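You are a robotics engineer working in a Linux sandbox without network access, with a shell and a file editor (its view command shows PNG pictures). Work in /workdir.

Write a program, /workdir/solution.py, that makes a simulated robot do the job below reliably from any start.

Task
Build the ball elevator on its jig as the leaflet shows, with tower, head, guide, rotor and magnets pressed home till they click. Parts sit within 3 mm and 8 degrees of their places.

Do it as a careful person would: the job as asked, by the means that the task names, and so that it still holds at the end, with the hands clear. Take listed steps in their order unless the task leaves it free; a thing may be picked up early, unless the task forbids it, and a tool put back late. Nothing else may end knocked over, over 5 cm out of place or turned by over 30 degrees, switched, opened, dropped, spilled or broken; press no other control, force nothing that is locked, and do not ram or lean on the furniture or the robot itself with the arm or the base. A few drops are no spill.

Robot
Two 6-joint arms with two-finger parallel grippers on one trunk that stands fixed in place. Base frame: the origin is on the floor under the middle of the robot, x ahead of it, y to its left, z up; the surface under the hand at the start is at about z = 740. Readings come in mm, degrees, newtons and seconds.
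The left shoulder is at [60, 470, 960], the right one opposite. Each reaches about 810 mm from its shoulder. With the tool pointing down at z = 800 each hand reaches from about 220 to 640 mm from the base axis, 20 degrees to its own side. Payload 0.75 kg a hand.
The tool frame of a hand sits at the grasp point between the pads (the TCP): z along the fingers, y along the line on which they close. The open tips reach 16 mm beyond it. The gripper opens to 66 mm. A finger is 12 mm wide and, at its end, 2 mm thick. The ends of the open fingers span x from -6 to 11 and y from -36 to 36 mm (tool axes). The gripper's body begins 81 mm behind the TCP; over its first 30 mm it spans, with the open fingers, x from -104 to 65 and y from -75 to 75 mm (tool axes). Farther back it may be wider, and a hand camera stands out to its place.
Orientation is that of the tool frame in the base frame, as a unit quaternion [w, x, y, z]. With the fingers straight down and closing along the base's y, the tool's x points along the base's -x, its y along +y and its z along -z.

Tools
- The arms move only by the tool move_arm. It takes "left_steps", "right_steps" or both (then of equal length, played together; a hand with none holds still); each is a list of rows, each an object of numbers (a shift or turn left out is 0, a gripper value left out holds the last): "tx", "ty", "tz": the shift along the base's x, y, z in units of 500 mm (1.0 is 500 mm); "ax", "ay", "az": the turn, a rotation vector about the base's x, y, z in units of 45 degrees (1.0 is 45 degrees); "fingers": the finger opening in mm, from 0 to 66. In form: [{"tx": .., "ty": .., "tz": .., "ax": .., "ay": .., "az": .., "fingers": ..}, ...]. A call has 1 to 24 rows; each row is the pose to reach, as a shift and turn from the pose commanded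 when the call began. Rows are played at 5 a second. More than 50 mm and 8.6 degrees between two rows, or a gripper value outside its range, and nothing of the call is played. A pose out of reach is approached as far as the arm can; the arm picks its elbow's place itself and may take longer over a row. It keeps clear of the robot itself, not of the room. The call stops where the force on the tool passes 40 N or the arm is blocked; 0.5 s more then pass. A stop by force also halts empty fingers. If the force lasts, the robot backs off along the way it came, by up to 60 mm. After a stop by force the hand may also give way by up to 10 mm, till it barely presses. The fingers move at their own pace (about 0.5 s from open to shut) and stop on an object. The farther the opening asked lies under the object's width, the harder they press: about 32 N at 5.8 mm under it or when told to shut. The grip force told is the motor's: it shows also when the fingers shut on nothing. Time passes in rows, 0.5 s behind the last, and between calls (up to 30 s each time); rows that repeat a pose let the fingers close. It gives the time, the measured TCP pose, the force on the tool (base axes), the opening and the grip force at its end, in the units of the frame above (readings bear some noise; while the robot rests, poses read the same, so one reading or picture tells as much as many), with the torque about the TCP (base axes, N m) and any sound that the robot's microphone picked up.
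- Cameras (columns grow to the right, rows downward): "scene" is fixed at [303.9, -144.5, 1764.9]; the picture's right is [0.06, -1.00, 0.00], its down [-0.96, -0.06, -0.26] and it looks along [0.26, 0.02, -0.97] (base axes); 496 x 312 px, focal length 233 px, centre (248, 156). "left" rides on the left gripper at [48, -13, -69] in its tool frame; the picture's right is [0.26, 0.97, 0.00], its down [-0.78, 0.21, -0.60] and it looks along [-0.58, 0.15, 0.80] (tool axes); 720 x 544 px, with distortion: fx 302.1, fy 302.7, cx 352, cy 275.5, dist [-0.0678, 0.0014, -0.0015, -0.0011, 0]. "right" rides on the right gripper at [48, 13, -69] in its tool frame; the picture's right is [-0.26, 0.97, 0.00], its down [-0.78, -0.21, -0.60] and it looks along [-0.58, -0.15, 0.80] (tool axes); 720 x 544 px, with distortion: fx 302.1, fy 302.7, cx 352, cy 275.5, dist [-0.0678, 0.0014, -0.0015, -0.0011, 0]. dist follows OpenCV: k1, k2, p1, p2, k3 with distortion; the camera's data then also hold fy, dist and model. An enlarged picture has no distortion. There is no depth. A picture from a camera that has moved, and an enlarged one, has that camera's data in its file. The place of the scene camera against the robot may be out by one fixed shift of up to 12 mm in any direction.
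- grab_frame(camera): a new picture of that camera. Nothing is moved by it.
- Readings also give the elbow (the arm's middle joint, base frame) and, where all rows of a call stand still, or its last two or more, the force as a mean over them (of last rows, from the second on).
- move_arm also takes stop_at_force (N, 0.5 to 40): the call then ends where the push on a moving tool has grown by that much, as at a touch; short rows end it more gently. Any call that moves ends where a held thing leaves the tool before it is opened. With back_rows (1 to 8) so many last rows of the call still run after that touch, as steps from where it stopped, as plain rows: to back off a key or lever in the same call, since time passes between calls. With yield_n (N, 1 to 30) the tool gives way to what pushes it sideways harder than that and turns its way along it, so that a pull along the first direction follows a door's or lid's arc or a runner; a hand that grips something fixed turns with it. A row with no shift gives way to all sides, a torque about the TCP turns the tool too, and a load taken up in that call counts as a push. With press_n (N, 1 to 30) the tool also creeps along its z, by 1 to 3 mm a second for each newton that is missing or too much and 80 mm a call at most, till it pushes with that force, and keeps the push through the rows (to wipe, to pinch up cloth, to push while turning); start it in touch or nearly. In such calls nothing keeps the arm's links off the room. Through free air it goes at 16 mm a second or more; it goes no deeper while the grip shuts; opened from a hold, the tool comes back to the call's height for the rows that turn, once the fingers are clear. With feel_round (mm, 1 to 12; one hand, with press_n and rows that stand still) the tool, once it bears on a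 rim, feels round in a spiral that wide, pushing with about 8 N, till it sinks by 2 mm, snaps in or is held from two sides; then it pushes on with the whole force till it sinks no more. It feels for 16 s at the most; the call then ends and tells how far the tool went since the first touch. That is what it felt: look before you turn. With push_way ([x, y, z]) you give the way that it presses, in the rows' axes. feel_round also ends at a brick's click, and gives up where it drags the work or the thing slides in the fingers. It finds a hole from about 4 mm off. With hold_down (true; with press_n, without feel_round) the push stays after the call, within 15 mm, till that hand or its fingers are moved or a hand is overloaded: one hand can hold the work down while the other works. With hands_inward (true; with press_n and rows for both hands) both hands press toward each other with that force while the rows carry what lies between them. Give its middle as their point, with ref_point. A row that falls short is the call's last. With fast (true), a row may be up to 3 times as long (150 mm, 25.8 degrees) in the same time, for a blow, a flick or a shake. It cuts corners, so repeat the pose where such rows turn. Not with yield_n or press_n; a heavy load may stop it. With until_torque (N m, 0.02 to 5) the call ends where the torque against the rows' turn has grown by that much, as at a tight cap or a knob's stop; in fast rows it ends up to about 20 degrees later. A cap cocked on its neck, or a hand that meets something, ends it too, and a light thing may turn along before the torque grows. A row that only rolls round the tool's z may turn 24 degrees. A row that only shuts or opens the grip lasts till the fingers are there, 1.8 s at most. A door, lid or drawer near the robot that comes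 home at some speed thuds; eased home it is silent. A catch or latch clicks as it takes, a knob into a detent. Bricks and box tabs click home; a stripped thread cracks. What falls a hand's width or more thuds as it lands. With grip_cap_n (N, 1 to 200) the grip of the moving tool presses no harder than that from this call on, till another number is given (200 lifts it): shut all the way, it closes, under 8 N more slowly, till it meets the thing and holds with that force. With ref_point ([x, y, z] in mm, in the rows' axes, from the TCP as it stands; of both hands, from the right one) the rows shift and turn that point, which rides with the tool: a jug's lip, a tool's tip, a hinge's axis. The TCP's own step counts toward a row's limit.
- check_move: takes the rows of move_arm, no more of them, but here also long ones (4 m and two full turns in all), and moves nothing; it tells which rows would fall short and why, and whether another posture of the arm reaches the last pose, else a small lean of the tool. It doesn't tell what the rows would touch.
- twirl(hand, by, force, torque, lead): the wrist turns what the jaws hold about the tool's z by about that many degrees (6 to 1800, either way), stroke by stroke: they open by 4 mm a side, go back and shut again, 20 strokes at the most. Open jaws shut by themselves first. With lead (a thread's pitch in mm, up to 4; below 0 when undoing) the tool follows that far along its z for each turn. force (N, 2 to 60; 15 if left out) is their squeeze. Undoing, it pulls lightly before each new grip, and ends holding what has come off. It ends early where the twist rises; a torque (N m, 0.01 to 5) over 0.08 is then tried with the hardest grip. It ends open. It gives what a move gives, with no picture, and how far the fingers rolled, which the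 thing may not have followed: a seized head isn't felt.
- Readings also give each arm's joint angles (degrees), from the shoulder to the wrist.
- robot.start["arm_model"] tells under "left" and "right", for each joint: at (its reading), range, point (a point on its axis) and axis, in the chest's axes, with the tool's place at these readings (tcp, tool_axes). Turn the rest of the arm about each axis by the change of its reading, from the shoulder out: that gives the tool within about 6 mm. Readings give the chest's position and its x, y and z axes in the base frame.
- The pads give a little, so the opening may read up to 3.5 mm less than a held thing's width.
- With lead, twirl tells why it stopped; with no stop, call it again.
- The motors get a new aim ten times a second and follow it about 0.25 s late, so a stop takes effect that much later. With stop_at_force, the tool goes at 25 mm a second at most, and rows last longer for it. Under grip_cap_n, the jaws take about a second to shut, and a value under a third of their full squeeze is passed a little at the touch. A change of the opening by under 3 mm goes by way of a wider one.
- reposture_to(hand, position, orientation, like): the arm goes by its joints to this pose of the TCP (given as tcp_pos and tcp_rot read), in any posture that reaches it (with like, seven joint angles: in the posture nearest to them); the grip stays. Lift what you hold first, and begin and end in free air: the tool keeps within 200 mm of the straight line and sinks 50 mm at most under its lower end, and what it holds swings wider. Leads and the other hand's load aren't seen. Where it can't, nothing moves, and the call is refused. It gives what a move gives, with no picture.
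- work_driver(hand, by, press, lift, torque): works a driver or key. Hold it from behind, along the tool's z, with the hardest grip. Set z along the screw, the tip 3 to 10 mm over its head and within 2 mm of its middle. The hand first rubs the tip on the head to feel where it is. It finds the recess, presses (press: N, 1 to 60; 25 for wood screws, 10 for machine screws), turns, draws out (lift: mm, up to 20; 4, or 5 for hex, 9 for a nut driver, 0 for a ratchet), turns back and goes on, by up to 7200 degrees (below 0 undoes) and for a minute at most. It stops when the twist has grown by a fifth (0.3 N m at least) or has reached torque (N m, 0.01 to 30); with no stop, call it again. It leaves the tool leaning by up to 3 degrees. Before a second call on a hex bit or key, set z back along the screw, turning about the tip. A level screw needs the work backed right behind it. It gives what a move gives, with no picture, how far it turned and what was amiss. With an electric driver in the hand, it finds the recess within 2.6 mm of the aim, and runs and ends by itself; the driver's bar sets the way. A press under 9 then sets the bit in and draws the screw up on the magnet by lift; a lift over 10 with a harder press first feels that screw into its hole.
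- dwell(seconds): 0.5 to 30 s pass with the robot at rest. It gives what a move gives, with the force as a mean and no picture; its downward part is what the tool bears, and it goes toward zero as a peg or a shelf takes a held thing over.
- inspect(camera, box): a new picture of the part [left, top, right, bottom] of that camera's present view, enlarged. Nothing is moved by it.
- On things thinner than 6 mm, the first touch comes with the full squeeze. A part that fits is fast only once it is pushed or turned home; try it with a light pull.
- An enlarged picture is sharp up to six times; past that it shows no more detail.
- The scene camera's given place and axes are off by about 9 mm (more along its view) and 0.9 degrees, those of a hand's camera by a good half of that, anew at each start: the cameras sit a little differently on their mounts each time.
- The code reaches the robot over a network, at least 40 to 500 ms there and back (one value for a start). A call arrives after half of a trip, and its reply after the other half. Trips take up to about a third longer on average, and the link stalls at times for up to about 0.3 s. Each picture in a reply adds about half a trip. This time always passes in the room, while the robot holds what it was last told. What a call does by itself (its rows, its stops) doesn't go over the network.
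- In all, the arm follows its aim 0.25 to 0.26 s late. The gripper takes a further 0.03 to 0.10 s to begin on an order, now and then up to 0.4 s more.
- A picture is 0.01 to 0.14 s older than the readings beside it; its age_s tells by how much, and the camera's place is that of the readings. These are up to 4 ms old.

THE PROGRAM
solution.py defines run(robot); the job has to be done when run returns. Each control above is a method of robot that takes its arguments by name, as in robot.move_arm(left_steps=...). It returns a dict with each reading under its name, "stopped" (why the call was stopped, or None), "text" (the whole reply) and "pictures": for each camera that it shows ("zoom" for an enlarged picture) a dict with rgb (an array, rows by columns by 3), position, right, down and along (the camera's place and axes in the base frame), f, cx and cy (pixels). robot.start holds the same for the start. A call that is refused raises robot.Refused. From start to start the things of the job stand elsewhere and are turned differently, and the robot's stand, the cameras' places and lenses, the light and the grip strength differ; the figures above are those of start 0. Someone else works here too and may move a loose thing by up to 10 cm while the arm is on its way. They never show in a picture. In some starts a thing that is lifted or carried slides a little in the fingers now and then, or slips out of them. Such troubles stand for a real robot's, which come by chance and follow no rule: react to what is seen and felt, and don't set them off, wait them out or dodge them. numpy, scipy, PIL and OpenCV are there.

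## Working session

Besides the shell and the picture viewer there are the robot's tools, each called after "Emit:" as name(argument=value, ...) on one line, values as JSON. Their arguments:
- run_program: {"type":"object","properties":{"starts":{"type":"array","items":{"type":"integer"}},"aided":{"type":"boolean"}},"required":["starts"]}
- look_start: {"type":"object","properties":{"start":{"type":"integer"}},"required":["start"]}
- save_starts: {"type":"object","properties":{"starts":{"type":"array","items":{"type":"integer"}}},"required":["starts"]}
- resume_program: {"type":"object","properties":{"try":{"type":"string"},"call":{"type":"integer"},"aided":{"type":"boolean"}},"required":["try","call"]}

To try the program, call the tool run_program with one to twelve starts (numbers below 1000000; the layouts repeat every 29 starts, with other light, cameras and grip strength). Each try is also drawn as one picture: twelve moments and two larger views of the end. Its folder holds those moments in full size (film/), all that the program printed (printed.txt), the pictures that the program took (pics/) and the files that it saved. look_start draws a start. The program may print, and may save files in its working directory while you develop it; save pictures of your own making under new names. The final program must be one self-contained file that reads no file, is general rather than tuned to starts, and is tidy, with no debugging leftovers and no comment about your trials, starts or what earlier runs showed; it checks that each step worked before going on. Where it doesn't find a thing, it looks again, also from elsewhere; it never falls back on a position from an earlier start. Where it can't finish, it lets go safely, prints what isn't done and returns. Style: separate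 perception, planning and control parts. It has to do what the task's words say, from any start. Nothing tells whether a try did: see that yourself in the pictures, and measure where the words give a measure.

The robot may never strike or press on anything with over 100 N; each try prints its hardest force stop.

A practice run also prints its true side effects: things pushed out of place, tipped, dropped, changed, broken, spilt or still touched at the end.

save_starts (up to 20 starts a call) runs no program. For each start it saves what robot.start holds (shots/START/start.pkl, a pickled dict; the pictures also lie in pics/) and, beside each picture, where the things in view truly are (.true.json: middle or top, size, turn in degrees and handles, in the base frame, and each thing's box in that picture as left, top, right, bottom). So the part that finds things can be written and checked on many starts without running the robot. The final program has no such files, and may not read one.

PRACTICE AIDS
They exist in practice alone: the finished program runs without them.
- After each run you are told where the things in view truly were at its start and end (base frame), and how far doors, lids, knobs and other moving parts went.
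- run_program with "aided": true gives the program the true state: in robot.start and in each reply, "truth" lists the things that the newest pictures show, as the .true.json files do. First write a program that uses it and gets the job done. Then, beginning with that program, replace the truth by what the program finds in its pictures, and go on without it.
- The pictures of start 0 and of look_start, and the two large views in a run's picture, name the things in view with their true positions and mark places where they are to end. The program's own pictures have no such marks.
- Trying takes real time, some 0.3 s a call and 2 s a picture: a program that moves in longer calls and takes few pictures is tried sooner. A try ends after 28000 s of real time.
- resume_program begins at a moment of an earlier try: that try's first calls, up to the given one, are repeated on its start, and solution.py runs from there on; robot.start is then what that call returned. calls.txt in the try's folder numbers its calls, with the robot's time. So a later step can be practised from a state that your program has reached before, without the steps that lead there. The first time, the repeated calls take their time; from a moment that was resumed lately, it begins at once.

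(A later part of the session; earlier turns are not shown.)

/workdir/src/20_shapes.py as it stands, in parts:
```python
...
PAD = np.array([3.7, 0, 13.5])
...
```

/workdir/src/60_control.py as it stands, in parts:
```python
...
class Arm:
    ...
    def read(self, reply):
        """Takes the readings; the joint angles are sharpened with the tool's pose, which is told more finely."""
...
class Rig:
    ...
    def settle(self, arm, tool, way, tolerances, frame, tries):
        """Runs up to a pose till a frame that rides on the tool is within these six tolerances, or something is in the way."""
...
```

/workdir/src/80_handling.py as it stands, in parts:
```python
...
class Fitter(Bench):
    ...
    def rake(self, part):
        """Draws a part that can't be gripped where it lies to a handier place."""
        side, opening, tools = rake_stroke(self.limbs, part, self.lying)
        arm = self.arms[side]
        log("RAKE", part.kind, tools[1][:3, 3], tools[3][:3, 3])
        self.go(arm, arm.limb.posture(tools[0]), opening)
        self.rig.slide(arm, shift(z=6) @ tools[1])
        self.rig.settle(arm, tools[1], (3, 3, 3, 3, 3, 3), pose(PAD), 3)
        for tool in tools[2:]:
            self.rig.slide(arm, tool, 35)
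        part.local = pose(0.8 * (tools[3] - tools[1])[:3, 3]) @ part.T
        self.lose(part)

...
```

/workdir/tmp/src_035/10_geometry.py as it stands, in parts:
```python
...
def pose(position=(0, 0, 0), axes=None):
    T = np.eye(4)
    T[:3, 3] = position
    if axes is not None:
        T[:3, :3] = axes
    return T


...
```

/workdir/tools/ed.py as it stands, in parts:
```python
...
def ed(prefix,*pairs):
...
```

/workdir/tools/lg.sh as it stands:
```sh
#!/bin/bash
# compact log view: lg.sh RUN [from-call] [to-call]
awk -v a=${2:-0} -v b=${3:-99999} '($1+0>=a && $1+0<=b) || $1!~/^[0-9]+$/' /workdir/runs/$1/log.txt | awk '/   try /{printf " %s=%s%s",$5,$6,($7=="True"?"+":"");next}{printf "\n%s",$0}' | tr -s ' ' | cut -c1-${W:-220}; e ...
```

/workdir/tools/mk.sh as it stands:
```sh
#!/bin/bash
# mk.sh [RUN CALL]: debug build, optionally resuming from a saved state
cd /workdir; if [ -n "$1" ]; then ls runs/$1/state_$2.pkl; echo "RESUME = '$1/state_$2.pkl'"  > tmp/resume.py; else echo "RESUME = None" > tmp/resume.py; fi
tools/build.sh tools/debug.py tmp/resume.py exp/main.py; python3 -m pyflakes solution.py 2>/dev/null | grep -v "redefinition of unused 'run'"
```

```bash
cd /workdir; cat src/40_finding.py
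```

```text
# ======================================================================================================
# Perception: finding the things in pictures
# ======================================================================================================

SURE = dict.fromkeys(PARTS, 0.6) | {"motor": 0.55, "magnet": 0.62}   # the quality from which a sighting is believed


def fit_mount(limb, shots):
    """The camera's pose in the tool frame and its covariance, from views of the fingers at known openings."""
    camera = Body(limb.told_mount)
    ties = [Tie(camera, Limb.SPREAD[Limb.MOUNT])]
    pairs = [(view.through(camera), Body(np.eye(4), finger_shape(round(opening, 1), False))) for view, opening in shots]
    trials = []
    for step in itertools.product((-3, 3), (-3, 3), (-9, 0, 9)):
        camera.local = limb.told_mount @ pose(step)
        traces, _ = fit(pairs, [camera], ties, (6, 4, 2.5, 1.2), most=60)
        trials.append((sum(trace.support(True) for trace in traces), camera.local))
    camera.local = max(trials, key=first)[1]
    traces, covariance = fit(pairs, [camera], ties, (1.2, 0.8, 0.6))
    return camera.local, covariance, np.mean([trace.support(True) for trace in traces])


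@lru_cache(maxsize=None)
def rests(kind):
    """The poses in which a part can lie on a level surface, with its centre over the origin."""
    shape = SHAPES[kind]
    hull, found = ConvexHull(shape.corners), []
    for corners, plane in sorted(zip(shape.corners[hull.simplices], hull.equations), key=lambda face: face[1][2]):
        shares = np.linalg.solve((corners - shape.middle).T, plane[:3])
        if shares.min() > -0.03 * shares.sum() and all(angle_between(twin[:3, :3] @ plane[:3], down) > 9
                                                       for down in found for twin in twins(kind)):
            found.append(plane[:3])
    if kind == "magnet":
        found = [-Z, X]
    turned = [turn(turn_between(down + 1e-9 * X, -Z)) @ pose(-shape.centre) for down in found]
    return [shift(z=-apply(T, shape.corners)[:, 2].min()) @ T for T in turned]


def blobs(mask, least):
    """The pixels of each connected patch of at least so many pixels, the largest first."""
    count, labels, stats, _ = cv2.connectedComponentsWithStats(np.uint8(mask))
    order = sorted(range(1, count), key=lambda k: -stats[k, 4])
    return [np.argwhere(labels == k)[:, ::-1] for k in order if stats[k, 4] >= least]


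def find_jig(view, load):
    """The jig's pose and traces in a view whose own pose may be well off, or None. It bears this load of kinds and poses."""
    for pixels in blobs(cv2.morphologyEx(np.uint8(view.tint("blue") > 0.4), cv2.MORPH_CLOSE, np.ones((5, 5))), 1500)[:3]:
        rim = cv2.convexHull(np.int32(pixels))[:, 0]
        centre, sides, angle = cv2.minAreaRect(np.float32(view.on_level(rim, TABLE + 12)[:, :2]))
        size = np.sqrt(sides[0] * sides[1] / (153 * 113))
        if not 0.8 < size < 1.25:
            continue
        centre = view.eye + (np.r_[centre, TABLE + 12] - view.eye) / size
        trials = []
        for half_turn in (0, 180):
            jig = Thing("jig", pose(centre - 12 * Z) @ turn(Z * (angle + 90 * (sides[0] < sides[1]) + half_turn)))
            riders = [Thing(kind, T, jig) for kind, T in load]
            traces, _ = fit([(view, jig)], [jig], [Tie(jig, (30, 8))], (14, 10, 6, 4, 2.5, 1.5, 1), riders, 150)
            trials.append((traces[0].support() + sum(quality(view, rider, riders) for rider in riders), jig.T, traces))
        _, T, traces = max(trials, key=first)
        whole_enough = len(traces[0]) > (0.25 if load else 0.6) * traces[0].whole
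        log("   try jig", "%.2f/%.2f" % (traces[0].support(), len(traces[0]) / traces[0].whole))
        if traces[0].support() > 0.7 and whole_enough and angle_between(T[:3, 2], Z) < 10:
            return T, traces
    return None


def oblong_edges(half_x, half_y, count):
    """Points along the sides of a level oblong, and the sides' directions."""
    corners = np.array([(-1, -1, 0), (1, -1, 0), (1, 1, 0), (-1, 1, 0)]) * (half_x, half_y, 0)
    ways = np.repeat(np.roll(corners, -1, 0) - corners, count, 0)
    return np.repeat(corners, count, 0) + ways * np.tile((np.arange(count) + 0.5) / count, 4)[:, None], unit(ways)


def find_leaflet(views):
    """The leaflet's stand, which faces the robot from behind the kit."""
    points, ways = oblong_edges(148.5, 210, 12)
    face = shift(-29, 0, 132.5) @ turn(Y * -63.2)
    weights = np.exp(-apply(face, points)[:, 2] / 150)
    places = np.float32(list(itertools.product(range(620, 980, 8), range(-400, 400, 8), [TABLE])))
    matchers, trials = [Matcher(view, "plain", view.f / 75) for view in views], []
    for yaw in range(-42, 43, 3):
        T = turn(Z * yaw) @ face
        scores = sum(matcher.scores(places[:, None] + apply(T, points), ways @ T[:3, :3].T) for matcher in matchers) @ weights
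        trials.append((scores.max(), pose(places[scores.argmax()]) @ turn(Z * yaw)))
    leaflet = Thing("leaflet", max(trials, key=first)[1])
    fit([(view, leaflet) for view in views], [leaflet], [level_tie(leaflet, 10, 0.01, 0.01, 3)], (12, 8, 5), most=100)
    return leaflet


class Plan:
    """The edges that many views agree on at one level, as seen from above."""

    CELL, BINS, LOW, SIZE = 5.0, 16, np.array([-100.0, -900.0]), (280, 360)

    def __init__(self, views, z):
        cells = np.insert(np.moveaxis(np.indices(self.SIZE), 0, -1) * self.CELL + self.LOW, 2, z, axis=-1)
        self.maps, count = np.zeros((self.BINS,) + self.SIZE, np.float32), np.full(self.SIZE, 0.5, np.float32)
        for view in views:
            matcher, pixels = Matcher(view, "plain", view.f / 90), view.project(cells)
            seen = view.shows(pixels) & (norm(cells - view.eye, axis=-1) < 700)
            seen[seen] = ~view.cover(view.screens[0].pieces, 10)[tuple(np.int32(pixels[seen]).T[::-1])]
            count += seen
            for k in range(self.BINS):
                self.maps[k][seen] += matcher.scores(cells[seen], heading(180 * k / self.BINS))
        self.maps /= count

    def find(self, half_x, half_y, yaws, taken=()):
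        """The score and the pose on the table of the best oblong of this size, away from those already taken."""
        points, ways = oblong_edges(half_x, half_y, 24)
        centres = np.moveaxis(np.indices(self.SIZE), 0, -1) * self.CELL + self.LOW
        allowed = np.all([norm(centres - T[:2, 3], axis=-1) > 1.9 * half_x for T in taken], 0)
        trials = []
        for yaw in yaws:
            steps = np.rint(apply(turn(Z * yaw), points)[:, :2] / self.CELL).astype(int)
            bins = np.rint((np.arctan2(ways[:, 1], ways[:, 0]) / RAD + yaw) / 180 * self.BINS).astype(int) % self.BINS
            sides = [sum(np.roll(self.maps[k], -step, (0, 1)) for k, step in zip(bins[i:i + 24], steps[i:i + 24]))
                     for i in range(0, 96, 24)]
            scores = np.sqrt(np.array(sides) / 24).mean(0) ** 2 * allowed
            trials.append((scores.max(), shift(*centres.reshape(-1, 2)[scores.argmax()], TABLE) @ turn(Z * yaw)))
        return max(trials, key=first)


def mean_support(traces):
    traces = [trace for trace in traces if len(trace) >= 8]
    return sum(trace.support() * len(trace) for trace in traces) / max(1, sum(map(len, traces)))


def total_support(views, body):
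    traces = [trace for trace in (Trace(view, body) for view in views) if len(trace) >= 8]
    for trace in traces:
        trace.search(4)
    return mean_support(traces)


def find_furniture(views):
    """The table and the trays."""
    found = [Thing("table", Plan(views, TABLE).find(400, 625, np.arange(-2, 2.1, 0.5))[1])]
    plan, places = Plan(views, TABLE + 8), []
    for _ in range(2):
        score, T = plan.find(109, 109, range(0, 90, 2), places)
        log("tray", score)
        if score > 0.25:
            places.append(T)

    def brightness(T):
        floor = apply(T, oblong_edges(60, 60, 10)[0])
        return np.median(np.concatenate([sample(view.rgb, view.project(floor)[None])[0][view.shows(view.project(floor))]
                                         for view in views]))

    for kind, T in zip(("white tray", "dark tray"), sorted(places, key=brightness, reverse=True)):
        near = sorted(views, key=lambda view: norm(view.on_level(view.size / 2, TABLE) - T[:3, 3]))[:5]
        tray = Thing(kind, T)
        fit([(view, tray) for view in near], [tray], [level_tie(tray, 10, 0.01, 0.01, 3)], (6, 4, 2.5, 1.5), most=150)
        found.append(max((Thing(kind, tray.T @ turn(Z * yaw)) for yaw in range(0, 360, 90)),
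                         key=lambda turned: total_support(near, turned)))
        for view in near:
            view.forget()
    return found


def level_at(point, things):
    """The height of the table or tray under a point."""
    over = [np.abs(apply(inverse(thing.T), point)[:2]).max() < 109 for thing in things if "tray" in thing.kind]
    return TABLE + TRAY_FLOOR * any(over)


class Clues:
    """Where the views show edges of many directions that no known thing accounts for."""

    GRID = np.float32(np.stack(np.meshgrid(range(150, 900, 4), range(-740, 660, 4), TABLE + 12), -1)[:, :, 0])

    def __init__(self, views, things):
        self.views, self.layers, self.open = views, [], np.ones(self.GRID.shape[:2], bool)
        for view in views:
            gx, gy = (np.take_along_axis(g, np.hypot(*view.slopes(0)).argmax(-1)[..., None], -1)[..., 0] for g in view.slopes(0))
            view.forget()
            strength = np.hypot(gx, gy) + 1e-3
            least = 3 * np.median(strength[::4, ::4]) + 0.6 + 0.012 * cv2.blur(view.rgb.mean(-1, dtype=np.float32), (15, 15))
            weight = np.clip(strength / least - 1, 0, 1.5) / strength ** 2
            self.layers.append(self.shrunk(np.dstack([gx * gx * weight, gy * gy * weight, gx * gy * weight, np.ones_like(gx)])))
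            self.hide(view, [piece for screen in view.screens for piece in screen.pieces], 8)
        for thing in things:
            self.explain(thing)

    @staticmethod
    def shrunk(image):
        return cv2.resize(np.float32(image), None, fx=1 / 3, fy=1 / 3, interpolation=cv2.INTER_AREA)

    def hide(self, view, pieces, grow):
        self.layers[self.views.index(view)] *= 1 - self.shrunk(view.cover(pieces, grow * view.f / 300))[..., None]

    def explain(self, thing):
        pieces = thing.pieces
        if thing.kind == "table":
            self.open &= (np.abs(apply(inverse(thing.T), self.GRID)[..., :2]) < (385, 605)).all(-1)
            return
        if "tray" in thing.kind:
            pieces = [piece for piece, own in zip(pieces, thing.shape.pieces) if np.abs(own[:, :2]).max() < 100]
            pieces += [apply(thing.T @ turn(Z * yaw), box(100, 113, 100, 113, 0, 11)) for yaw in range(0, 360, 90)]
        for view in self.views:
            self.hide(view, pieces, 10 if thing.kind == "leaflet" else 2.5)

    def take(self):
        """The most marked place that hasn't been taken yet, and how marked it is."""
        votes, count = np.zeros(self.open.shape), np.full(self.open.shape, 0.4)
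        for view, layer in zip(self.views, self.layers):
            scale = view.f / (view.eye[2] - TABLE)
            pixels = view.project(self.GRID)
            xx, yy, xy, seen = cv2.split(sample(cv2.GaussianBlur(layer, (0, 0), 1.5 * scale), (pixels - 1) / 3))
            weight = view.shows(pixels) * seen * np.minimum(1, 330 / norm(self.GRID - view.eye, axis=-1)) ** 3
            votes += weight * np.sqrt(scale * np.maximum(xx + yy - 1.1 * np.hypot(xx - yy, 2 * xy), 0))
            count += weight
        votes *= self.open / count
        place = self.GRID.reshape(-1, 3)[votes.argmax()].astype(float)
        self.open &= norm(self.GRID - place, axis=-1) > 16
        return place, votes.max()


def quality(view, body, others=()):
    """How well the view bears out that the body is there, from 0 to 1."""
    trace = Trace(view, body, others, 200)
    if len(trace) < max(8, 0.3 * trace.whole):
        return 0.0
    trace.search(4)
    score = (trace.support() + trace.support(True)) / 2
    inside = view.cover(body.pieces)
    green = view.tint("green") > 0.45
    if body.shape.colour == "green":
        near = view.cover(body.pieces, min(12, 3 * trace.scale))
        near &= ~view.cover([piece for other in view.screens + list(others) for piece in other.pieces
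                             if other is not body and other.shape.radius < 70 or other in view.screens])
        return score * ((inside & green & near).sum() / max(1, ((inside | green) & near).sum())) ** 2
    return score * (1 - max(0.0, green[inside].mean() - 0.2))


def looks_like(view, thing):
    """Whether the colours suit a part that isn't green."""
    inside = view.cover(thing.pieces)
    brass, grey = (view.tint("brass")[inside] > 0.3).mean(), view.rgb.mean(-1)
    if thing.kind in ("motor", "magnet"):
        return (brass > 0.03) == (thing.kind == "motor")
    round_it = view.cover(thing.pieces, 14) & ~inside
    return np.percentile(grey[inside], 75) > 1.05 * np.median(grey[round_it])


def green_middle(view, place):
    """The middle of the green patch at this place, or None."""
    for pixels in blobs(view.tint("green") > 0.45, 100):
        ground = view.on_level(pixels[::5], place[2])
        if norm(ground - place, axis=1).min() < 14:
            return ground.mean(0)
    return None


def laid_down(view, thing, things):
    """The pose of the thing after it has slid along the line of sight till it lies on the table or a tray."""
    T = thing.T
    for _ in range(2):
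        centre = apply(T, thing.shape.centre)
        ray = centre - view.eye
        T = pose(ray / ray[2] * (level_at(centre, things) - apply(T, thing.shape.corners)[:, 2].min())) @ T
    return T


def same_pose(kind, A, B, distance, angle):
    centre = pose(SHAPES[kind].centre)
    if kind == "magnet":
        return gap(A @ centre, B @ centre)[0] < distance and abs(A[:3, 2] @ B[:3, 2]) > np.cos(angle * RAD)
    return any(np.less(gap(A @ twin @ centre, B @ centre), (distance, angle)).all() for twin in twins(kind))


def guesses(view, kind, spot, things, reach, unusual=False):
    """The likeliest poses of a part that lies within reach (mm) of the spot, each with its quality, the best first."""
    shape, trials = SHAPES[kind], []
    matcher = Matcher(view, shape.colour, view.f / norm(spot - view.eye) * np.clip(shape.radius / 24, 0.6, 2))
    for rest in rests(kind)[:None if unusual else USUAL_RESTS.get(kind, 1)]:
        upright = abs(rest[2, 2]) > 0.99
        period = {"magnet": 10 if upright else 180, "rotor": 120 if upright else 360}.get(kind, 360)
        for yaw in range(0, period, 12):
            thing = Thing(kind, shift(*spot[:2], level_at(spot, things)) @ turn(Z * yaw) @ rest)
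            score, thing.local = matcher.slide(thing, reach)
            trials.append((score, thing))
    chosen = []
    for _, thing in sorted(trials, key=first, reverse=True)[:40]:
        if len(chosen) < 8 and not any(same_pose(kind, thing.T, other.T, 5, 14) for other in chosen):
            chosen.append(thing)
    near = [thing for thing in things if thing.kind in PARTS and norm(thing.centre - spot) < 150]
    for thing in chosen:
        thing.local = laid_down(view, thing, things)
        tie = level_tie(thing, 6, 1, 6 if shape.colour == "green" else 2, 10)
        fit([(view, thing)], [thing], [tie], np.array([3, 2, 1.3, 0.8]) * min(1, 0.4 + shape.radius / 45), near, 100)
    return sorted(((quality(view, thing, near), thing) for thing in chosen), key=first, reverse=True)


def fit_jointly(views, thing, others, reaches=(2.5, 1.6, 1, 0.7)):
    """Fits one thing to several views, each of which may be a little off; gives the mean quality."""
    cameras = [view.camera for view in views]
    before = [camera.local for camera in cameras]
    ties = [level_tie(thing, 5, 3, 12, 12)] + [Tie(camera, (0.35, 0.06)) for camera in cameras]
    fit([(view, thing) for view in views], [thing] + cameras, ties, reaches, others, 100)
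    score = np.mean([quality(view, thing, others) for view in views])
    for camera, T in zip(cameras, before):
        camera.local = T
    return score


def best_pose(views, thing, things):
    """The pose that suits all these views best, out of the present one and those that each view suggests."""
    others = [other for other in things if other is not thing]
    near = [other for other in others if other.kind in PARTS and norm(other.centre - thing.centre) < 150]
    results, middle = [], thing.shape.centre

    def best():
        return max(results, key=first)

    def attempt(T, reaches=(3.5, 2.5, 1.6, 1, 0.7)):
        if not results or not same_pose(thing.kind, T, best()[1], 2, 7):
            trial = Thing(thing.kind, T)
            results.append((fit_jointly(views, trial, near, reaches), trial.T))

    attempt(thing.T)
    for unusual, view in itertools.product((False, True), views):
        if len(results) > 1 and best()[0] > (0.75 if unusual else 0.88):
            break
        for _, guess in guesses(view, thing.kind, thing.centre, others, 10, unusual)[:3]:
            attempt(guess.T)
        for axis in np.eye(3):
            attempt(best()[1] @ turn_about(middle, axis * 180))
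    if best()[0] < 0.75:
        for angle, azimuth in itertools.product((15, 32), range(0, 360, 60)):
            attempt(turn_about(thing.centre, heading(azimuth) * angle) @ best()[1], (5, 3.5, 2.5, 1.6, 1, 0.7))
    log("   poses", thing.kind, np.array(sorted([r[0] for r in results])[::-1][:5]))
    return best()


def at_rest(kind, T, things):
    """The pose made to lie exactly on the table or tray, if it nearly does, and the spreads of its height and tilt."""
    shape = SHAPES[kind]
    centre = apply(T, shape.centre)
    ups = np.vstack([T[:3, :3].T, -T[:3, :3].T])
    if kind == "magnet":
        ups = np.vstack([ups[[2, 5]], unit(Z - T[:3, 2] * T[2, 2] + 1e-9 * X)])
    up = ups[ups[:, 2].argmax()]
    flat = angle_between(up, Z) < (8 if kind == "magnet" else 2.5) and kind != "guide"
    if flat:
        T = turn_about(centre, turn_between(up, Z)) @ T
    corners = apply(T, shape.corners)
    lowest = corners[corners[:, 2].argmin()]
    rise = level_at(centre if flat else lowest, things) - lowest[2]
    if rise < -6:
        return T, 5.0, 20.0
    return shift(z=rise) @ T, 0.2 if flat else 1.5, 0.15 if flat else 20.0


def seat_ties(parts, slack=1.0):
    return [Tie(part, np.multiply(JOINS[part.kind].play, slack), part.on, part.seat) for part in parts]


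def camera_tie(view, point):
    """What is known of the pose of a camera that looks at this point."""
    return Tie(view.camera, (1.5, 0.3), axes=inverse(view.camera.T) @ pose(point))


def fit_elevator(views, built):
    """Fits the parts on the jig to these views; gives how well each is borne out, for those that can be seen."""
    cameras, pairs = [view.camera for view in views], list(itertools.product(views, built))
    ties = [camera_tie(view, built[0].centre) for view in views]
    fit([(view, built[0]) for view in views] + pairs, cameras, ties, (4, 3, 2), built, 120)
    for _ in range(3):
        before = [part.T for part in built]
        traces, _ = fit(pairs, cameras + built[1:], ties + seat_ties(built[1:], (2, 2, 6, 2, 2, 2)), (3, 2, 1.2, 0.7, 0.5), built, 120)
        if all(gap(T, part.T)[0] < 1.5 for T, part in zip(before, built)):
            break
    plain = sorted((trace for trace in traces if len(trace) > max(8, 0.2 * trace.whole)), key=Trace.support)
    return {trace.body: trace.support() for trace in plain}


def find_in_seat(views, kind, host, seat, built):
    """The part that these views show in a seat, or partly in it; or None."""
    trials = []
    for height in (0, 3, 6):
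        part = Thing(kind, seat @ shift(z=height), host)
        fit([(view, part) for view in views], [part], [Tie(part, (0.4, 0.4, 3, 2, 2, 2))], (2, 1.2, 0.7), built, 120)
        trials.append((np.mean(sorted(quality(view, part, built) for view in views)[-2:]), part))
    score, part = max(trials, key=first)
    log("   in seat?", kind, score)
    part.seat = seat
    return part if score > 0.68 else None


def hold_tie(part, tool, slack=1.0):
    """What the pads allow a held part: to slide between them, and to turn about the line on which they close."""
    twist = 4.0 if part.kind == "rotor" else 0.5 if part.kind == "magnet" else 1.5
    spreads = np.array([2 * slack, 0.3, 2 * slack, twist, 5 * slack, twist])
    return Tie(part, spreads, to=tool, axes=inverse(part.T) @ tool.T @ pose(PAD))


def sight_tie(part, tool, eye):
    """What one camera leaves open of a held part's pose: mostly how far away it is."""
    frame = inverse(part.T) @ pose(part.centre, axes_from(unit(part.centre - eye), tool.T[:3, 1]))
    return Tie(part, (0.2, 0.2, 2.5, 1, 2, 1), to=tool, axes=frame)


def find_in_hand(view, kind, in_hand, others):
    """A held part's pose in the tool frame, from a view by that hand's camera: as it was, unless another is plainly better."""
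    tool = Body(inverse(view.limb.mount), on=view.camera)
    trials = [(max(0.42, quality(view, Thing(kind, in_hand, tool), others) + 0.06), in_hand)]
    for x, z, angle in [(0, 0, 0)] + list(itertools.product((0, -4, 4), (0, 5, -5), (0, -12, 12, -26, 26))):
        part = Thing(kind, shift(x, 0, z) @ turn_about(PAD, Y * angle) @ in_hand, tool)
        fit([(view, part)], [part], [hold_tie(part, tool)], (2.5, 1.6, 1, 0.6)[2 * (len(trials) == 1):], others, 150)
        trials.append((quality(view, part, others) - 0.008 * norm(apply(part.local @ inverse(in_hand), PAD) - PAD), part.local))
        if max(trials, key=first)[0] > {2: 0.88, 3: 0.75, 7: 0.7}.get(len(trials), 1):
            break
    log("   try q", "%d/%d" % (100 * trials[0][0] - 6, 100 * max(trials[1:], key=first)[0]))
    return max(trials, key=first)[1]
```

```bash
cd /workdir; cat tools/ed.py; python3 - <<'E'
exec(open('tools/ed.py').read())
ed('80', "self.rig.settle(arm, tools[1], (3, 3, 3, 3, 3, 3), pose(PAD), 3)", "self.rig.settle(arm, tools[1], -Z, 3, pose(PAD), 3)")
E
grep -n "def support\|def __len__\|def __bool__\|^class " src/10_geometry.py src/30_vision.py; grep -n "settle(\|\.feed(\|\.inch(" src/*.py | cut -c1-170; tools/mk.sh; free -m; df -h /workdir | tail -1; du -sh runs
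```

```text
import glob
def ed(prefix,*pairs):
    p=glob.glob(f'/workdir/src/{prefix}_*.py')[0] if prefix[0].isdigit() else '/workdir/'+prefix
    s=open(p).read()
    for a,b in zip(pairs[::2],pairs[1::2]):
        if isinstance(a,tuple):
            i=s.index(a[0]);j=s.index(a[1],i+1) if a[1] else len(s);s=s[:i]+b+s[j:]
        else:
            assert s.count(a)==1,(p,s.count(a),a[:80]);s=s.replace(a,b)
    open(p,'w').write(s)
src/10_geometry.py:170:class Shape:
src/30_vision.py:6:class Body:
src/30_vision.py:41:class View:
src/30_vision.py:125:class Trace:
src/30_vision.py:147:    def __len__(self):
src/30_vision.py:201:    def support(self, rim_only=False):
src/30_vision.py:210:class Tie:
src/30_vision.py:265:class Matcher:
src/60_control.py:200:    def settle(self, arm, tool, way, tolerances, frame, tries):
src/80_handling.py:43:            rig.settle(arm, tool, unit(tool[:3, 2] - Z), np.array([1.2, 1, 1.3, 1.5, 1.5, 1.5]) + back / 20, pose(PAD), 3)
src/80_handling.py:45:            self.feed(arm, shift(z=-2) @ T @ grasp, -Z, PAD, 2, rig.catches)
src/80_handling.py:96:        self.feed(arm, shift(z=-5) @ tool, -Z, apply(arm.in_hand, part.shape.centre), 2, self.rig.catches)
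src/80_handling.py:109:        self.rig.settle(arm, tools[1], -Z, 3, pose(PAD), 3)
src/80_handling.py:224:            rig.settle(arm, pose(-2.5 * way) @ target, way, np.r_[0.6 * np.array(leeway) + 0.1, 2, 1.5, 1.5, 1.5], nose, 5)
src/80_handling.py:301:                    self.feed(arm, tool_at(0), -(tool_at(0) @ arm.in_hand)[:3, 2], apply(arm.in_hand, join.nose), force, catches)
src/80_handling.py:348:        self.feed(arm, goal, -(goal @ in_hand)[:3, 2], PAD, 1.3 * join.force, self.rig.catches)
3029 solution.py
               total        used        free      shared  buff/cache   available
Mem:            3984         325        3735          13          95        3659
Swap:              0           0           0
/dev/vda        252G  4.3G   77G   6% /
2.8G	runs
```

Emit:
run_program(starts=[0,1,2,3,5,7,12,16])

```text
start 0: the program ran to its end; ended at 797 s after 496 calls; force stops 0; side effects: tall cover is still touched; picture: runs/042_start0/film.png
truly, at the start (base frame, mm): elevator jig middle [367.0, -129.0, 747.0], turned -178.0 degrees; elevator foot middle [606.0, -90.0, 747.0], turned 22.0 degrees; motor cover middle [577.0, -295.0, 745.0], turned 143.0 degrees; gear motor middle [487.0, -337.0, 752.0], turned -30.0 degrees; elevator tower middle [284.0, -400.0, 776.0], turned 149.0 degrees; chute head middle [281.0, -320.0, 772.0], turned -33.0 degrees; curved ball guide middle [601.0, -178.0, 753.0], turned -7.0 degrees; three-armed rotor middle [413.0, 140.0, 755.0], turned 66.0 degrees; rod magnet middle [582.0, 15.0, 747.0], turned 10.0 degrees; rod magnet middle [660.0, 130.0, 747.0], turned 33.0 degrees; elevator parts tray middle [435.0, -340.0, 749.0], turned -90.0 degrees; rotor parts tray middle [433.0, 97.0,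 746.0], turned -81.0 degrees
truly, at the end (base frame, mm): elevator jig middle [359.0, -123.0, 747.0], turned 153.0 degrees; elevator foot middle [359.0, -123.0, 756.0], turned 153.0 degrees; motor cover middle [361.0, -428.0, 1078.0], turned -175.0 degrees; gear motor middle [487.0, -337.0, 752.0], turned -30.0 degrees; elevator tower middle [340.0, -113.0, 790.0], turned 153.0 degrees; chute head middle [281.0, -320.0, 772.0], turned -33.0 degrees; curved ball guide middle [601.0, -178.0, 753.0], turned -7.0 degrees; three-armed rotor middle [413.0, 140.0, 755.0], turned 66.0 degrees; rod magnet middle [582.0, 15.0, 747.0], turned 10.0 degrees; rod magnet middle [660.0, 130.0, 747.0], turned 33.0 degrees; rotor parts tray middle [433.0, 97.0, 746.0], turned -81.0 degrees; elevator parts tray middle [435.0, -340.0, 749.0], turned -90.0 degrees
['1 cover not in', '1 motor not in', '1 head not in', '1 guide not in', '1 rotor not in', '3 magnet not in'] 11 setbacks; cpu 88 MB 225 real 621

start 1: the program ran to its end; ended at 1588 s after 964 calls; force stops 0; side effects: none; picture: runs/042_start1/film.png
truly, at the start (base frame, mm): elevator jig middle [557.0, -22.0, 747.0], turned -21.0 degrees; elevator foot middle [383.0, -233.0, 751.0], turned -80.0 degrees; motor cover middle [644.0, -338.0, 745.0], turned 8.0 degrees; gear motor middle [487.0, -287.0, 752.0], turned -30.0 degrees; elevator tower middle [578.0, -218.0, 776.0], turned 40.0 degrees; chute head middle [403.0, -138.0, 772.0], turned 79.0 degrees; three-armed rotor middle [300.0, 6.0, 751.0], turned -16.0 degrees; rod magnet middle [377.0, 173.0, 751.0], turned -41.0 degrees; rod magnet middle [363.0, 278.0, 751.0], turned -54.0 degrees; rod magnet middle [451.0, 139.0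, 751.0], turned 143.0 degrees; elevator parts tray middle [435.0, -290.0, 749.0], turned -90.0 degrees; rotor parts tray middle [435.0, 180.0, 746.0], turned -90.0 degrees
truly, at the end (base frame, mm): elevator jig middle [462.0, -13.0, 747.0], turned -65.0 degrees; elevator foot middle [461.0, -14.0, 756.0], turned -64.0 degrees; motor cover middle [477.0, -46.0, 823.0], turned -64.0 degrees; elevator tower middle [471.0, -33.0, 790.0], turned -65.0 degrees; chute head middle [469.0, -27.0, 851.0], turned -64.0 degrees; curved ball guide middle [465.0, -11.0, 886.0], turned -64.0 degrees; three-armed rotor middle [454.0, -1.0, 814.0], turned 112.0 degrees; rod magnet middle [378.0, 176.0, 751.0], turned -40.0 degrees; rod magnet middle [363.0, 281.0, 751.0], turned -53.0 degrees; rod magnet middle [453.0, 143.0, 751.0], turned 144.0 degrees; rotor parts tray middle [436.0, 184.0, 746.0], turned -89.0 degrees; elevator parts tray middle [435.0, -290.0, 749.0], turned -90.0 degrees; ball elevator leaflet middle [792.0, -70.0, 873.0], turned -81.0 degrees
['3 magnet not in'] 14 setbacks; cpu 126 MB 256 real 1237

start 2: the program ran to its end; ended at 1624 s after 905 calls; force stops 0; side effects: none; picture: runs/042_start2/film.png
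truly, at the start (base frame, mm): elevator jig middle [424.0, -82.0, 747.0], turned 15.0 degrees; elevator foot middle [377.0, -298.0, 751.0], turned -86.0 degrees; motor cover middle [300.0, -192.0, 745.0], turned 56.0 degrees; gear motor middle [487.0, -337.0, 752.0], turned -30.0 degrees; elevator tower middle [581.0, -303.0, 776.0], turned 82.0 degrees; chute head middle [281.0, -359.0, 772.0], turned 6.0 degrees; curved ball guide middle [594.0, -108.0, 753.0], turned -41.0 degrees; three-armed rotor middle [523.0, 390.0, 751.0], turned -109.0 degrees; rod magnet middle [298.0, -34.0, 747.0], turned 41.0 degrees; rod magnet middle [555.0, 1.0, 747.0], turned 95.0 degrees; rod magnet middle [593.0, 36.0, 747.0], turned -62.0 degrees; rotor parts tray middle [412.0, 118.0, 746.0], turned -89.0 degrees; elevator parts tray middle [435.0, -340.0, 749.0], turned -90.0 degrees
truly, at the end (base frame, mm): elevator jig middle [382.0, -96.0, 747.0], turned 87.0 degrees; elevator foot middle [383.0, -96.0, 756.0], turned 87.0 degrees; motor cover middle [385.0, -60.0, 823.0], turned 86.0 degrees; gear motor middle [383.0, -87.0, 826.0], turned -94.0 degrees; elevator tower middle [384.0, -74.0, 790.0], turned 86.0 degrees; chute head middle [382.0, -80.0, 851.0], turned 86.0 degrees; curved ball guide middle [378.0, -96.0, 886.0], turned 86.0 degrees; three-armed rotor middle [372.0, -110.0, 832.0], turned -2.0 degrees; rod magnet middle [298.0, -34.0, 747.0], turned 41.0 degrees; rod magnet middle [555.0, 1.0, 747.0], turned 95.0 degrees; rod magnet middle [646.0, -10.0, 745.0], turned -132.0 degrees; rotor parts tray middle [412.0, 118.0, 746.0], turned -89.0 degrees; ball elevator leaflet middle [776.0, -82.0, 873.0], turned -77.0 degrees; elevator parts tray middle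 [435.0, -340.0, 749.0], turned -90.0 degrees
['3 magnet not in'] 13 setbacks; cpu 144 MB 235 real 1306

start 3: the program ran to its end; ended at 1752 s after 1030 calls; force stops 0; side effects: tall magnet3 is still touched; picture: runs/042_start3/film.png
truly, at the start (base frame, mm): elevator jig middle [523.0, 2.0, 747.0], turned -133.0 degrees; elevator foot middle [308.0, -53.0, 747.0], turned 71.0 degrees; motor cover middle [671.0, -326.0, 745.0], turned -99.0 degrees; gear motor middle [487.0, -237.0, 752.0], turned -30.0 degrees; elevator tower middle [389.0, -174.0, 780.0], turned 143.0 degrees; chute head middle [612.0, -185.0, 772.0], turned -109.0 degrees; curved ball guide middle [436.0, 196.0, 753.0], turned 7.0 degrees; three-armed rotor middle [327.0, 87.0, 751.0], turned 165.0 degrees; rod magnet middle [439.0, 254.0, 751.0], turned 170.0 degrees; rod magnet middle [363.0, 209.0, 751.0], turned -11.0 degrees; rotor parts tray middle [426.0, 258.0, 746.0], turned -90.0 degrees; elevator parts tray middle [435.0, -240.0, 749.0], turned -90.0 degrees
truly, at the end (base frame, mm): elevator jig middle [439.0, -19.0, 747.0], turned -96.0 degrees; elevator foot middle [438.0, -19.0, 756.0], turned -96.0 degrees; motor cover middle [435.0, -55.0, 823.0], turned -96.0 degrees; gear motor middle [437.0, -28.0, 826.0], turned 84.0 degrees; elevator tower middle [436.0, -41.0, 790.0], turned -96.0 degrees; chute head middle [438.0, -35.0, 851.0], turned -96.0 degrees; curved ball guide middle [443.0, -19.0, 886.0], turned -95.0 degrees; three-armed rotor middle [429.0, -3.0, 831.0], turned -5.0 degrees; rod magnet middle [439.0, 254.0, 751.0], turned 170.0 degrees; rod magnet middle [362.0, 209.0, 751.0], turned -11.0 degrees; elevator parts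 tray middle [435.0, -240.0, 749.0], turned -90.0 degrees; rotor parts tray middle [426.0, 258.0, 746.0], turned -90.0 degrees; ball elevator leaflet middle [821.0, -30.0, 873.0], turned -86.0 degrees
['3 magnet not in'] 2 setbacks; cpu 114 MB 225 real 1443

start 5: the program ran to its end; ended at 1751 s after 1172 calls; force stops 0; side effects: tall tower is still touched; tall magnet2 is still touched; picture: runs/042_start5/film.png
truly, at the start (base frame, mm): elevator jig middle [460.0, 10.0, 747.0], turned -81.0 degrees; elevator foot middle [308.0, 31.0, 747.0], turned 117.0 degrees; motor cover middle [351.0, -56.0, 745.0], turned 175.0 degrees; gear motor middle [437.0, -237.0, 752.0], turned -30.0 degrees; elevator tower middle [232.0, -324.0, 776.0], turned -78.0 degrees; chute head middle [524.0, -263.0, 772.0], turned 40.0 degrees; curved ball guide middle [368.0, 367.0, 755.0], turned 26.0 degrees; three-armed rotor middle [328.0, 192.0, 755.0], turned -104.0 degrees; rod magnet middle [520.0, 500.0, 747.0], turned 29.0 degrees; rod magnet middle [591.0, 193.0, 747.0], turned 94.0 degrees; rod magnet middle [554.0, 422.0, 747.0], turned 113.0 degrees; rotor parts tray middle [351.0, 239.0, 746.0], turned -97.0 degrees; elevator parts tray middle [385.0, -240.0, 749.0], turned -90.0 degrees; ball elevator leaflet middle [754.0, -60.0, 873.0], turned -94.0 degrees
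truly, at the end (base frame, mm): elevator jig middle [460.0, 10.0, 747.0], turned -80.0 degrees; elevator foot middle [460.0, 10.0, 756.0], turned -80.0 degrees; motor cover middle [465.0, -26.0, 824.0], turned -80.0 degrees; elevator tower middle [463.0, -11.0, 791.0], turned -80.0 degrees; chute head middle [462.0, -5.0, 851.0], turned -80.0 degrees; curved ball guide middle [462.0, 13.0, 886.0], turned -81.0 degrees; three-armed rotor middle [468.0, 26.0, 833.0], turned -173.0 degrees; rod magnet middle [498.0, 29.0, 851.0], turned -174.0 degrees; rod magnet middle [417.0, 18.0, 851.0], turned -172.0 degrees; elevator parts tray middle [385.0, -240.0, 749.0], turned -90.0 degrees; rotor parts tray middle [352.0, 239.0, 746.0], turned -98.0 degrees; ball elevator leaflet middle [754.0, -60.0, 873.0], turned -94.0 degrees
["a click wasn't heard"] 2 setbacks; cpu 148 MB 290 real 1566

start 7: the program ran to its end; ended at 1752 s after 1047 calls; force stops 0; side effects: none; picture: runs/042_start7/film.png
truly, at the start (base frame, mm): elevator jig middle [602.0, -115.0, 747.0], turned -12.0 degrees; elevator foot middle [314.0, -89.0, 747.0], turned 24.0 degrees; motor cover middle [342.0, -321.0, 749.0], turned 61.0 degrees; gear motor middle [487.0, -337.0, 752.0], turned -30.0 degrees; elevator tower middle [423.0, -496.0, 776.0], turned -121.0 degrees; chute head middle [406.0, -263.0, 776.0], turned -131.0 degrees; curved ball guide middle [640.0, 173.0, 753.0], turned -148.0 degrees; three-armed rotor middle [408.0, 151.0, 755.0], turned 30.0 degrees; rod magnet middle [581.0, 56.0, 747.0], turned 71.0 degrees; rod magnet middle [566.0, 381.0, 747.0], turned -40.0 degrees; rod magnet middle [284.0, 65.0, 747.0], turned 168.0 degrees; rotor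 parts tray middle [435.0, 130.0, 746.0], turned -90.0 degrees; elevator parts tray middle [435.0, -340.0, 749.0], turned -90.0 degrees
truly, at the end (base frame, mm): elevator jig middle [438.0, -107.0, 747.0], turned -82.0 degrees; elevator foot middle [438.0, -107.0, 756.0], turned -81.0 degrees; motor cover middle [443.0, -143.0, 823.0], turned -83.0 degrees; gear motor middle [440.0, -115.0, 826.0], turned 97.0 degrees; elevator tower middle [441.0, -128.0, 790.0], turned -83.0 degrees; chute head middle [441.0, -118.0, 852.0], turned -83.0 degrees; curved ball guide middle [442.0, -97.0, 884.0], turned -83.0 degrees; three-armed rotor middle [437.0, -94.0, 810.0], turned 93.0 degrees; rod magnet middle [581.0, 56.0, 747.0], turned 71.0 degrees; rod magnet middle [284.0, 65.0, 747.0], turned 168.0 degrees; rotor parts tray middle [435.0, 130.0, 746.0], turned -90.0 degrees; elevator parts tray middle [435.0, -340.0, 749.0], turned -90.0 degrees; ball elevator leaflet middle [820.0, -159.0, 873.0], turned -85.0 degrees
['3 magnet not in'] 4 setbacks; cpu 162 MB 249 real 1479

start 12: the program ran to its end; ended at 1750 s after 1078 calls; force stops 0; side effects: tall magnet2 is still touched; picture: runs/042_start12/film.png
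truly, at the start (base frame, mm): elevator jig middle [610.0, -78.0, 747.0], turned -95.0 degrees; elevator foot middle [317.0, -112.0, 747.0], turned -52.0 degrees; motor cover middle [496.0, -346.0, 749.0], turned -25.0 degrees; gear motor middle [534.0, -294.0, 752.0], turned -23.0 degrees; elevator tower middle [449.0, -83.0, 776.0], turned 169.0 degrees; chute head middle [433.0, 40.0, 772.0], turned -166.0 degrees; curved ball guide middle [608.0, 320.0, 755.0], turned -89.0 degrees; three-armed rotor middle [432.0, 241.0, 755.0], turned -104.0 degrees; rod magnet middle [607.0, 185.0, 747.0], turned -145.0 degrees; rod magnet middle [444.0, 160.0, 751.0], turned 122.0 degrees; rod magnet middle [408.0, 154.0, 751.0], turned 41.0 degrees; rotor parts tray middle [467.0, 204.0, 746.0], turned -88.0 degrees; elevator parts tray middle [483.0, -304.0, 749.0], turned -83.0 degrees
truly, at the end (base frame, mm): elevator jig middle [445.0, -75.0, 747.0], turned -86.0 degrees; elevator foot middle [445.0, -76.0, 756.0], turned -86.0 degrees; motor cover middle [448.0, -111.0, 823.0], turned -86.0 degrees; gear motor middle [446.0, -85.0, 826.0], turned -13.0 degrees; elevator tower middle [447.0, -97.0, 790.0], turned -86.0 degrees; chute head middle [448.0, -89.0, 852.0], turned -86.0 degrees; curved ball guide middle [449.0, -70.0, 885.0], turned -86.0 degrees; three-armed rotor middle [350.0, 137.0, 751.0], turned 176.0 degrees; rod magnet middle [385.0, 134.0, 752.0], turned 83.0 degrees; rod magnet middle [351.0, 430.0, 1080.0], turned 26.0 degrees; rod magnet middle [408.0, 154.0, 751.0], turned 41.0 degrees; elevator parts tray middle [483.0, -304.0, 749.0], turned -83.0 degrees; rotor parts tray middle [467.0, 204.0, 746.0], turned -88.0 degrees; ball elevator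 leaflet middle [860.0, -117.0, 873.0], turned -75.0 degrees
['2 magnet not in', "a click wasn't heard"] 4 setbacks; cpu 164 MB 280 real 1504

start 16: the program ran to its end; ended at 1750 s after 1043 calls; force stops 0; side effects: tall head is still touched; picture: runs/042_start16/film.png
truly, at the start (base frame, mm): elevator jig middle [475.0, -5.0, 747.0], turned -90.0 degrees; elevator foot middle [621.0, -74.0, 747.0], turned 179.0 degrees; motor cover middle [389.0, -16.0, 745.0], turned -9.0 degrees; gear motor middle [487.0, -237.0, 752.0], turned -30.0 degrees; elevator tower middle [351.0, -404.0, 776.0], turned -88.0 degrees; chute head middle [405.0, -212.0, 776.0], turned -125.0 degrees; curved ball guide middle [393.0, 217.0, 753.0], turned 136.0 degrees; three-armed rotor middle [619.0, 142.0, 751.0], turned 158.0 degrees; rod magnet middle [316.0, 270.0, 747.0], turned -12.0 degrees; rod magnet middle [637.0, 296.0, 747.0], turned -39.0 degrees; rod magnet middle [491.0, 370.0, 747.0], turned 87.0 degrees; elevator parts tray middle [435.0, -240.0, 749.0], turned -90.0 degrees; rotor parts tray middle [435.0, 230.0, 746.0], turned -90.0 degrees
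truly, at the end (base frame, mm): elevator jig middle [475.0, -5.0, 747.0], turned -90.0 degrees; elevator foot middle [475.0, -5.0, 756.0], turned -90.0 degrees; motor cover middle [475.0, -41.0, 823.0], turned -90.0 degrees; gear motor middle [475.0, -14.0, 826.0], turned -35.0 degrees; elevator tower middle [475.0, -26.0, 790.0], turned -90.0 degrees; chute head middle [477.0, -19.0, 862.0], turned -89.0 degrees; curved ball guide middle [393.0, 217.0, 753.0], turned 136.0 degrees; three-armed rotor middle [619.0, 142.0, 751.0], turned 158.0 degrees; rod magnet middle [316.0, 270.0, 747.0], turned -12.0 degrees; rod magnet middle [637.0, 296.0, 747.0], turned -39.0 degrees; rod magnet middle [491.0, 370.0, 747.0], turned 87.0 degrees; rotor parts tray middle [435.0, 230.0, 746.0], turned -90.0 degrees; elevator parts tray middle [435.0, -240.0, 749.0], turned -90.0 degrees; ball elevator leaflet middle [818.0, -33.0, 873.0], turned -95.0 degrees
['1 head not in', '1 guide not in', '1 rotor not in', '3 magnet not in'] 3 setbacks; cpu 107 MB 213 real 1538
```

```bash
cd /workdir; for s in 0 1 2; do echo "=== $s"; W=150 tools/lg.sh 042_start$s | grep -E "SETBACK|PICK|FED|SET DOWN|PRESS|RAKE|SLIDE|Error|File" | cut -c1-130; done
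```

```text
=== 0
 164 321 49 SLIDE JIG right [ 360. -125.] 142.26 21
 206 385 52 PICK foot right [ 0.5 0. -0.87] [ 0. -1. 0.] 58.00
 233 445 64 SETBACK the foot isn't where it was
 243 467 65 PICK foot right [ 0.34 0. -0.94] [ 0. -1. 0.] 58.00
 292 537 68 FED foot [-0.3 -0.2 0.5 -0.2 0. 0.2] 0
 299 551 68 PICK tower right [ 0.64 0. -0.77] [ 0. -1. 0.] 42
 343 602 70 FED tower [-0. -0.2 0.3 -0.3 -0. 0.3] 1
 350 616 71 PICK cover right [ 0.94 0. -0.34] [ 0. -1. 0.] 25.90
 386 663 72 FED cover [ 0. -0. 20.4 -0.2 -0.2 0.2] 1 q=94/94
 405 685 73 FED cover [ 0.1 -0.3 20.1 -0.4 0. 0. ] 1 q=97/94
 424 706 74 FED cover [-0.4 -0.2 20.2 -0.1 -0.2 0.1] 1 q=95/94
 442 726 74 FED cover [-0.8 -1.1 20.1 -0.3 0.1 -0.1] 1 q=95/94
 462 750 75 FED cover [-0.5 -0.7 20.2 -0.3 -0. -0.1] 1 q=95/94
 480 769 75 FED cover [-0.2 -0.5 20.2 -0.2 0.1 -0.1] 1 q=96/94
 486 773 76 SETBACK the cover didn't go in
 488 778 77 SETBACK no free way for the left arm
 489 780 78 SETBACK no free way for the left arm
 490 782 80 SETBACK no free way for the left arm
 491 785 81 SETBACK no free way for the left arm
 492 787 83 SETBACK no free way for the left arm
 493 790 84 SETBACK no free way for the left arm
 494 792 85 SETBACK no free way for the left arm
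 495 795 87 SETBACK no free way for the left arm
 496 797 88 SETBACK no free way for the left arm
 File "solution.py", line 2796, in advance
 File "solution.py", line 2940, in recover
 File "solution.py", line 2272, in locate_jig
 File "solution.py", line 2264, in spot_jig
 File "solution.py", line 2207, in view
 File "solution.py", line 2187, in go
=== 1
 165 340 55 SLIDE JIG left [460. -35.] -91.00 21
 184 373 56 SETBACK stopped in row 3 (left hand): the held thing left the tool; the commanded pose is now the measured one
 198 403 61 SLIDE JIG left [464.54 -34.5 ] -81.23 20
 222 445 61 SETBACK stopped in row 3 (left hand): the held thing left the tool; the commanded pose is now the measured one
 236 473 65 SLIDE JIG left [464.01 -34.39] -78.26 20
 241 486 65 SETBACK the elevator isn't where it was
 252 511 70 SLIDE JIG right [460. -35.] -90.88 21
 276 545 70 SETBACK stopped in row 1 (right hand): the held thing left the tool; the commanded pose is now the measured one
 290 573 77 SLIDE JIG right [460. -35.] -95.54 21
 329 634 84 SLIDE JIG right [460. -35.] -88.80 21
 370 698 89 PICK foot right [-0.17 0. -0.98] [0. 1. 0.] 58.00
 408 750 90 FED foot [-0.6 0. 0.8 0.2 -0.2 0.2] 0
 415 765 91 PICK tower right [ 0. 0.17 -0.98] [1. 0. 0.] 29
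 461 829 93 FED tower [ 0. 0. 0.2 -0. -0.5 0.1] 1
 469 849 94 PICK cover right [0.98 0. 0.17] [0. 1. 0.] 25.90
 483 872 94 SET DOWN [285. 57.37 742.28] q=98/97 0N=6.1/0.3 0N=5.9/0.4 2N=5.6/1.3
 504 916 96 PICK cover left [ 0.94 0. -0.34] [ 0. -1. 0.] 25.90
 553 983 98 FED cover [-0.1 0.5 -0.2 0.3 0.4 0.5] 1
 559 993 98 PICK motor right [-0.64 0. -0.77] [ 0. -1. 0.] 16.00
 601 1053 100 FED motor [-0.5 0.2 8.4 0.4 0.6 0.4] 1 q=81/88
 629 1083 102 FED motor [ 0.3 0.2 0.1 -0.1 -0.3 0.4] 1
 635 1096 103 PICK head right [ 0. 0.34 -0.94] [-1. 0. 0.] 36.50
 691 1172 105 FED head [-0.4 -0.2 0.1 -0.8 0.2 0.4] 2
 697 1183 107 PICK guide left [ 0.17 0. -0.98] [0. 1. 0.] 13.30
 709 1202 107 SET DOWN [405.17 220.31 753.4 ] q=87/92 0N=6.2/0.1 0N=4.4/0.3 0N=3.4/0.5 0N=3.4/0.9 2N=3.3/1.7
 728 1237 109 PICK guide left [ 0.5 0. -0.87] [0. 1. 0.] 13.30
 767 1290 111 FED guide [-0.1 -0.1 0.1 -0.2 0.1 -0.5] 3
 774 1304 112 PICK rotor left [ 0.17 -0.3 -0.94] [-0.87 -0.5 0. ] 15.70
 836 1384 118 FED rotor [ 0.7 0.1 -1.4 0.4 1.4 -0.2] 4
 845 1402 121 PICK magnet left [-0.5 0. -0.87] [0. 1. 0.] 10
 856 1431 122 SETBACK the magnet isn't where it was
 868 1452 122 SETBACK the jig can't be found
 880 1469 123 SETBACK the jig can't be found
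 892 1486 123 SETBACK the jig can't be found
 904 1502 124 SETBACK the jig can't be found
 916 1519 124 SETBACK the jig can't be found
 928 1537 125 SETBACK the jig can't be found
 940 1554 125 SETBACK the jig can't be found
 952 1571 126 SETBACK the jig can't be found
 964 1588 126 SETBACK the jig can't be found
 File "solution.py", line 3026, in run
 File "solution.py", line 2778, in build
 File "solution.py", line 2796, in advance
 File "solution.py", line 2940, in recover
 File "solution.py", line 2272, in locate_jig
 File "solution.py", line 2266, in spot_jig
=== 2
 164 352 52 SLIDE JIG right [400. -95.] 95.73 21
 204 422 59 SLIDE JIG right [380. -95.] 87.88 21
 248 498 65 PICK foot right [ 0. 0. -1.] [ 0. -1. 0.] 58.00
 297 572 67 FED foot [-0. -0.1 0.6 -0.3 -0.1 -0.6] 0
 304 588 67 PICK tower right [ 0.64 0. -0.77] [0. 1. 0.] 42
 344 637 69 FED tower [-0.4 -0. -0. -0.1 0.1 -0. ] 1
 351 652 70 PICK cover right [1. 0. 0.] [0. 1. 0.] 25.90
 363 671 70 SET DOWN [ 398.82 -300.27 746.28] q=96/96 0N=7.4/1.0 0N=6.6/1.3 0N=6.6/1.4 2N=6.5/1.8
 379 699 72 PICK cover right [ 0.87 0. -0.5 ] [ 0. -1. 0.] 25.90
 427 762 74 FED cover [-0.2 0. 0. -0.1 0.4 -0.1] 1
 434 778 75 PICK motor right [ 0.17 0. -0.98] [0. 1. 0.] 16.00
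 446 799 76 SETBACK the motor has left the fingers
 447 802 76 SETBACK stopped in row 1 (right hand): the held thing left the tool; the commanded pose is now the measured one
 484 880 82 PICK motor right [ 0.17 0. -0.98] [0. 1. 0.] 16.00
 524 938 84 FED motor [ 0.1 -0.3 -0.2 0.2 -0. 0.7] 1
 530 950 85 PICK head right [ 0. 0. -1.] [0. 1. 0.] 40.15
 556 989 87 FED head [-1.3 -1.5 13.4 -0.2 -0.2 -0.1] 1 q=64/78
 582 1028 88 FED head [ 0.4 -0.1 7.5 0.1 -0.1 -0.5] 1 q=77/79
 613 1064 89 FED head [ 0.2 0. -0.1 0. 0.1 -0. ] 2
 619 1076 91 PICK guide right [-0.62 0.79 -0. ] [0.79 0.62 0. ] 52.50
 632 1100 91 SET DOWN [ 381.82 -298.17 756.66] q=90/91 0N=8.0/4.0
 647 1134 95 PICK guide right [-0.64 0.77 0. ] [ 0. 0. -1.] 13.20
 660 1160 95 SET DOWN [ 386.92 -274.56 749.85] q=88/91 0N=10.1/3.1 0N=8.3/3.0 0N=7.0/0.9 0N=6.5/0.8 2N=4.7/0.7 2N=4.5/0.6
 678 1195 97 PICK guide right [0.77 0.64 0. ] [0. 0. 1.] 13.20
 718 1252 99 FED guide [ 0.3 0.3 0.2 0.4 -0.6 0.4] 3
 724 1267 100 PICK rotor left [ 0. 0. -1.] [1. 0. 0.] 15.70
 736 1287 101 SET DOWN [369.1 79.78 744. ] q=93/94 0N=7.9/1.8 0N=7.0/1.6 0N=5.7/1.0 0N=5.6/1.1 2N=5.5/1.1
 754 1323 103 PICK rotor right [-0.25 0.43 -0.87] [-0.87 -0.5 0. ] 15.70
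 769 1356 106 SETBACK no free way for the right arm
 837 1470 115 FED rotor [ 0.3 -0.4 -0.7 -1.9 -0.6 -0.9] 4
 845 1489 120 PICK magnet left [ 0.64 0. -0.77] [0. 1. 0.] 10
 859 1517 120 SETBACK the fingers missed the magnet
 878 1560 128 PICK magnet left [ 0.64 0. -0.77] [0. 1. 0.] 10
 905 1624 134 SETBACK the magnet isn't where it was
 905 1624 135 SETBACK no free way for the right arm
 905 1624 136 SETBACK no free way for the right arm
 905 1624 138 SETBACK no free way for the right arm
 905 1624 139 SETBACK no free way for the right arm
 905 1624 140 SETBACK no free way for the right arm
 905 1624 141 SETBACK no free way for the right arm
 905 1624 142 SETBACK no free way for the right arm
 905 1624 144 SETBACK no free way for the right arm
 File "solution.py", line 2796, in advance
 File "solution.py", line 2940, in recover
 File "solution.py", line 2272, in locate_jig
 File "solution.py", line 2264, in spot_jig
 File "solution.py", line 2207, in view
 File "solution.py", line 2187, in go
```

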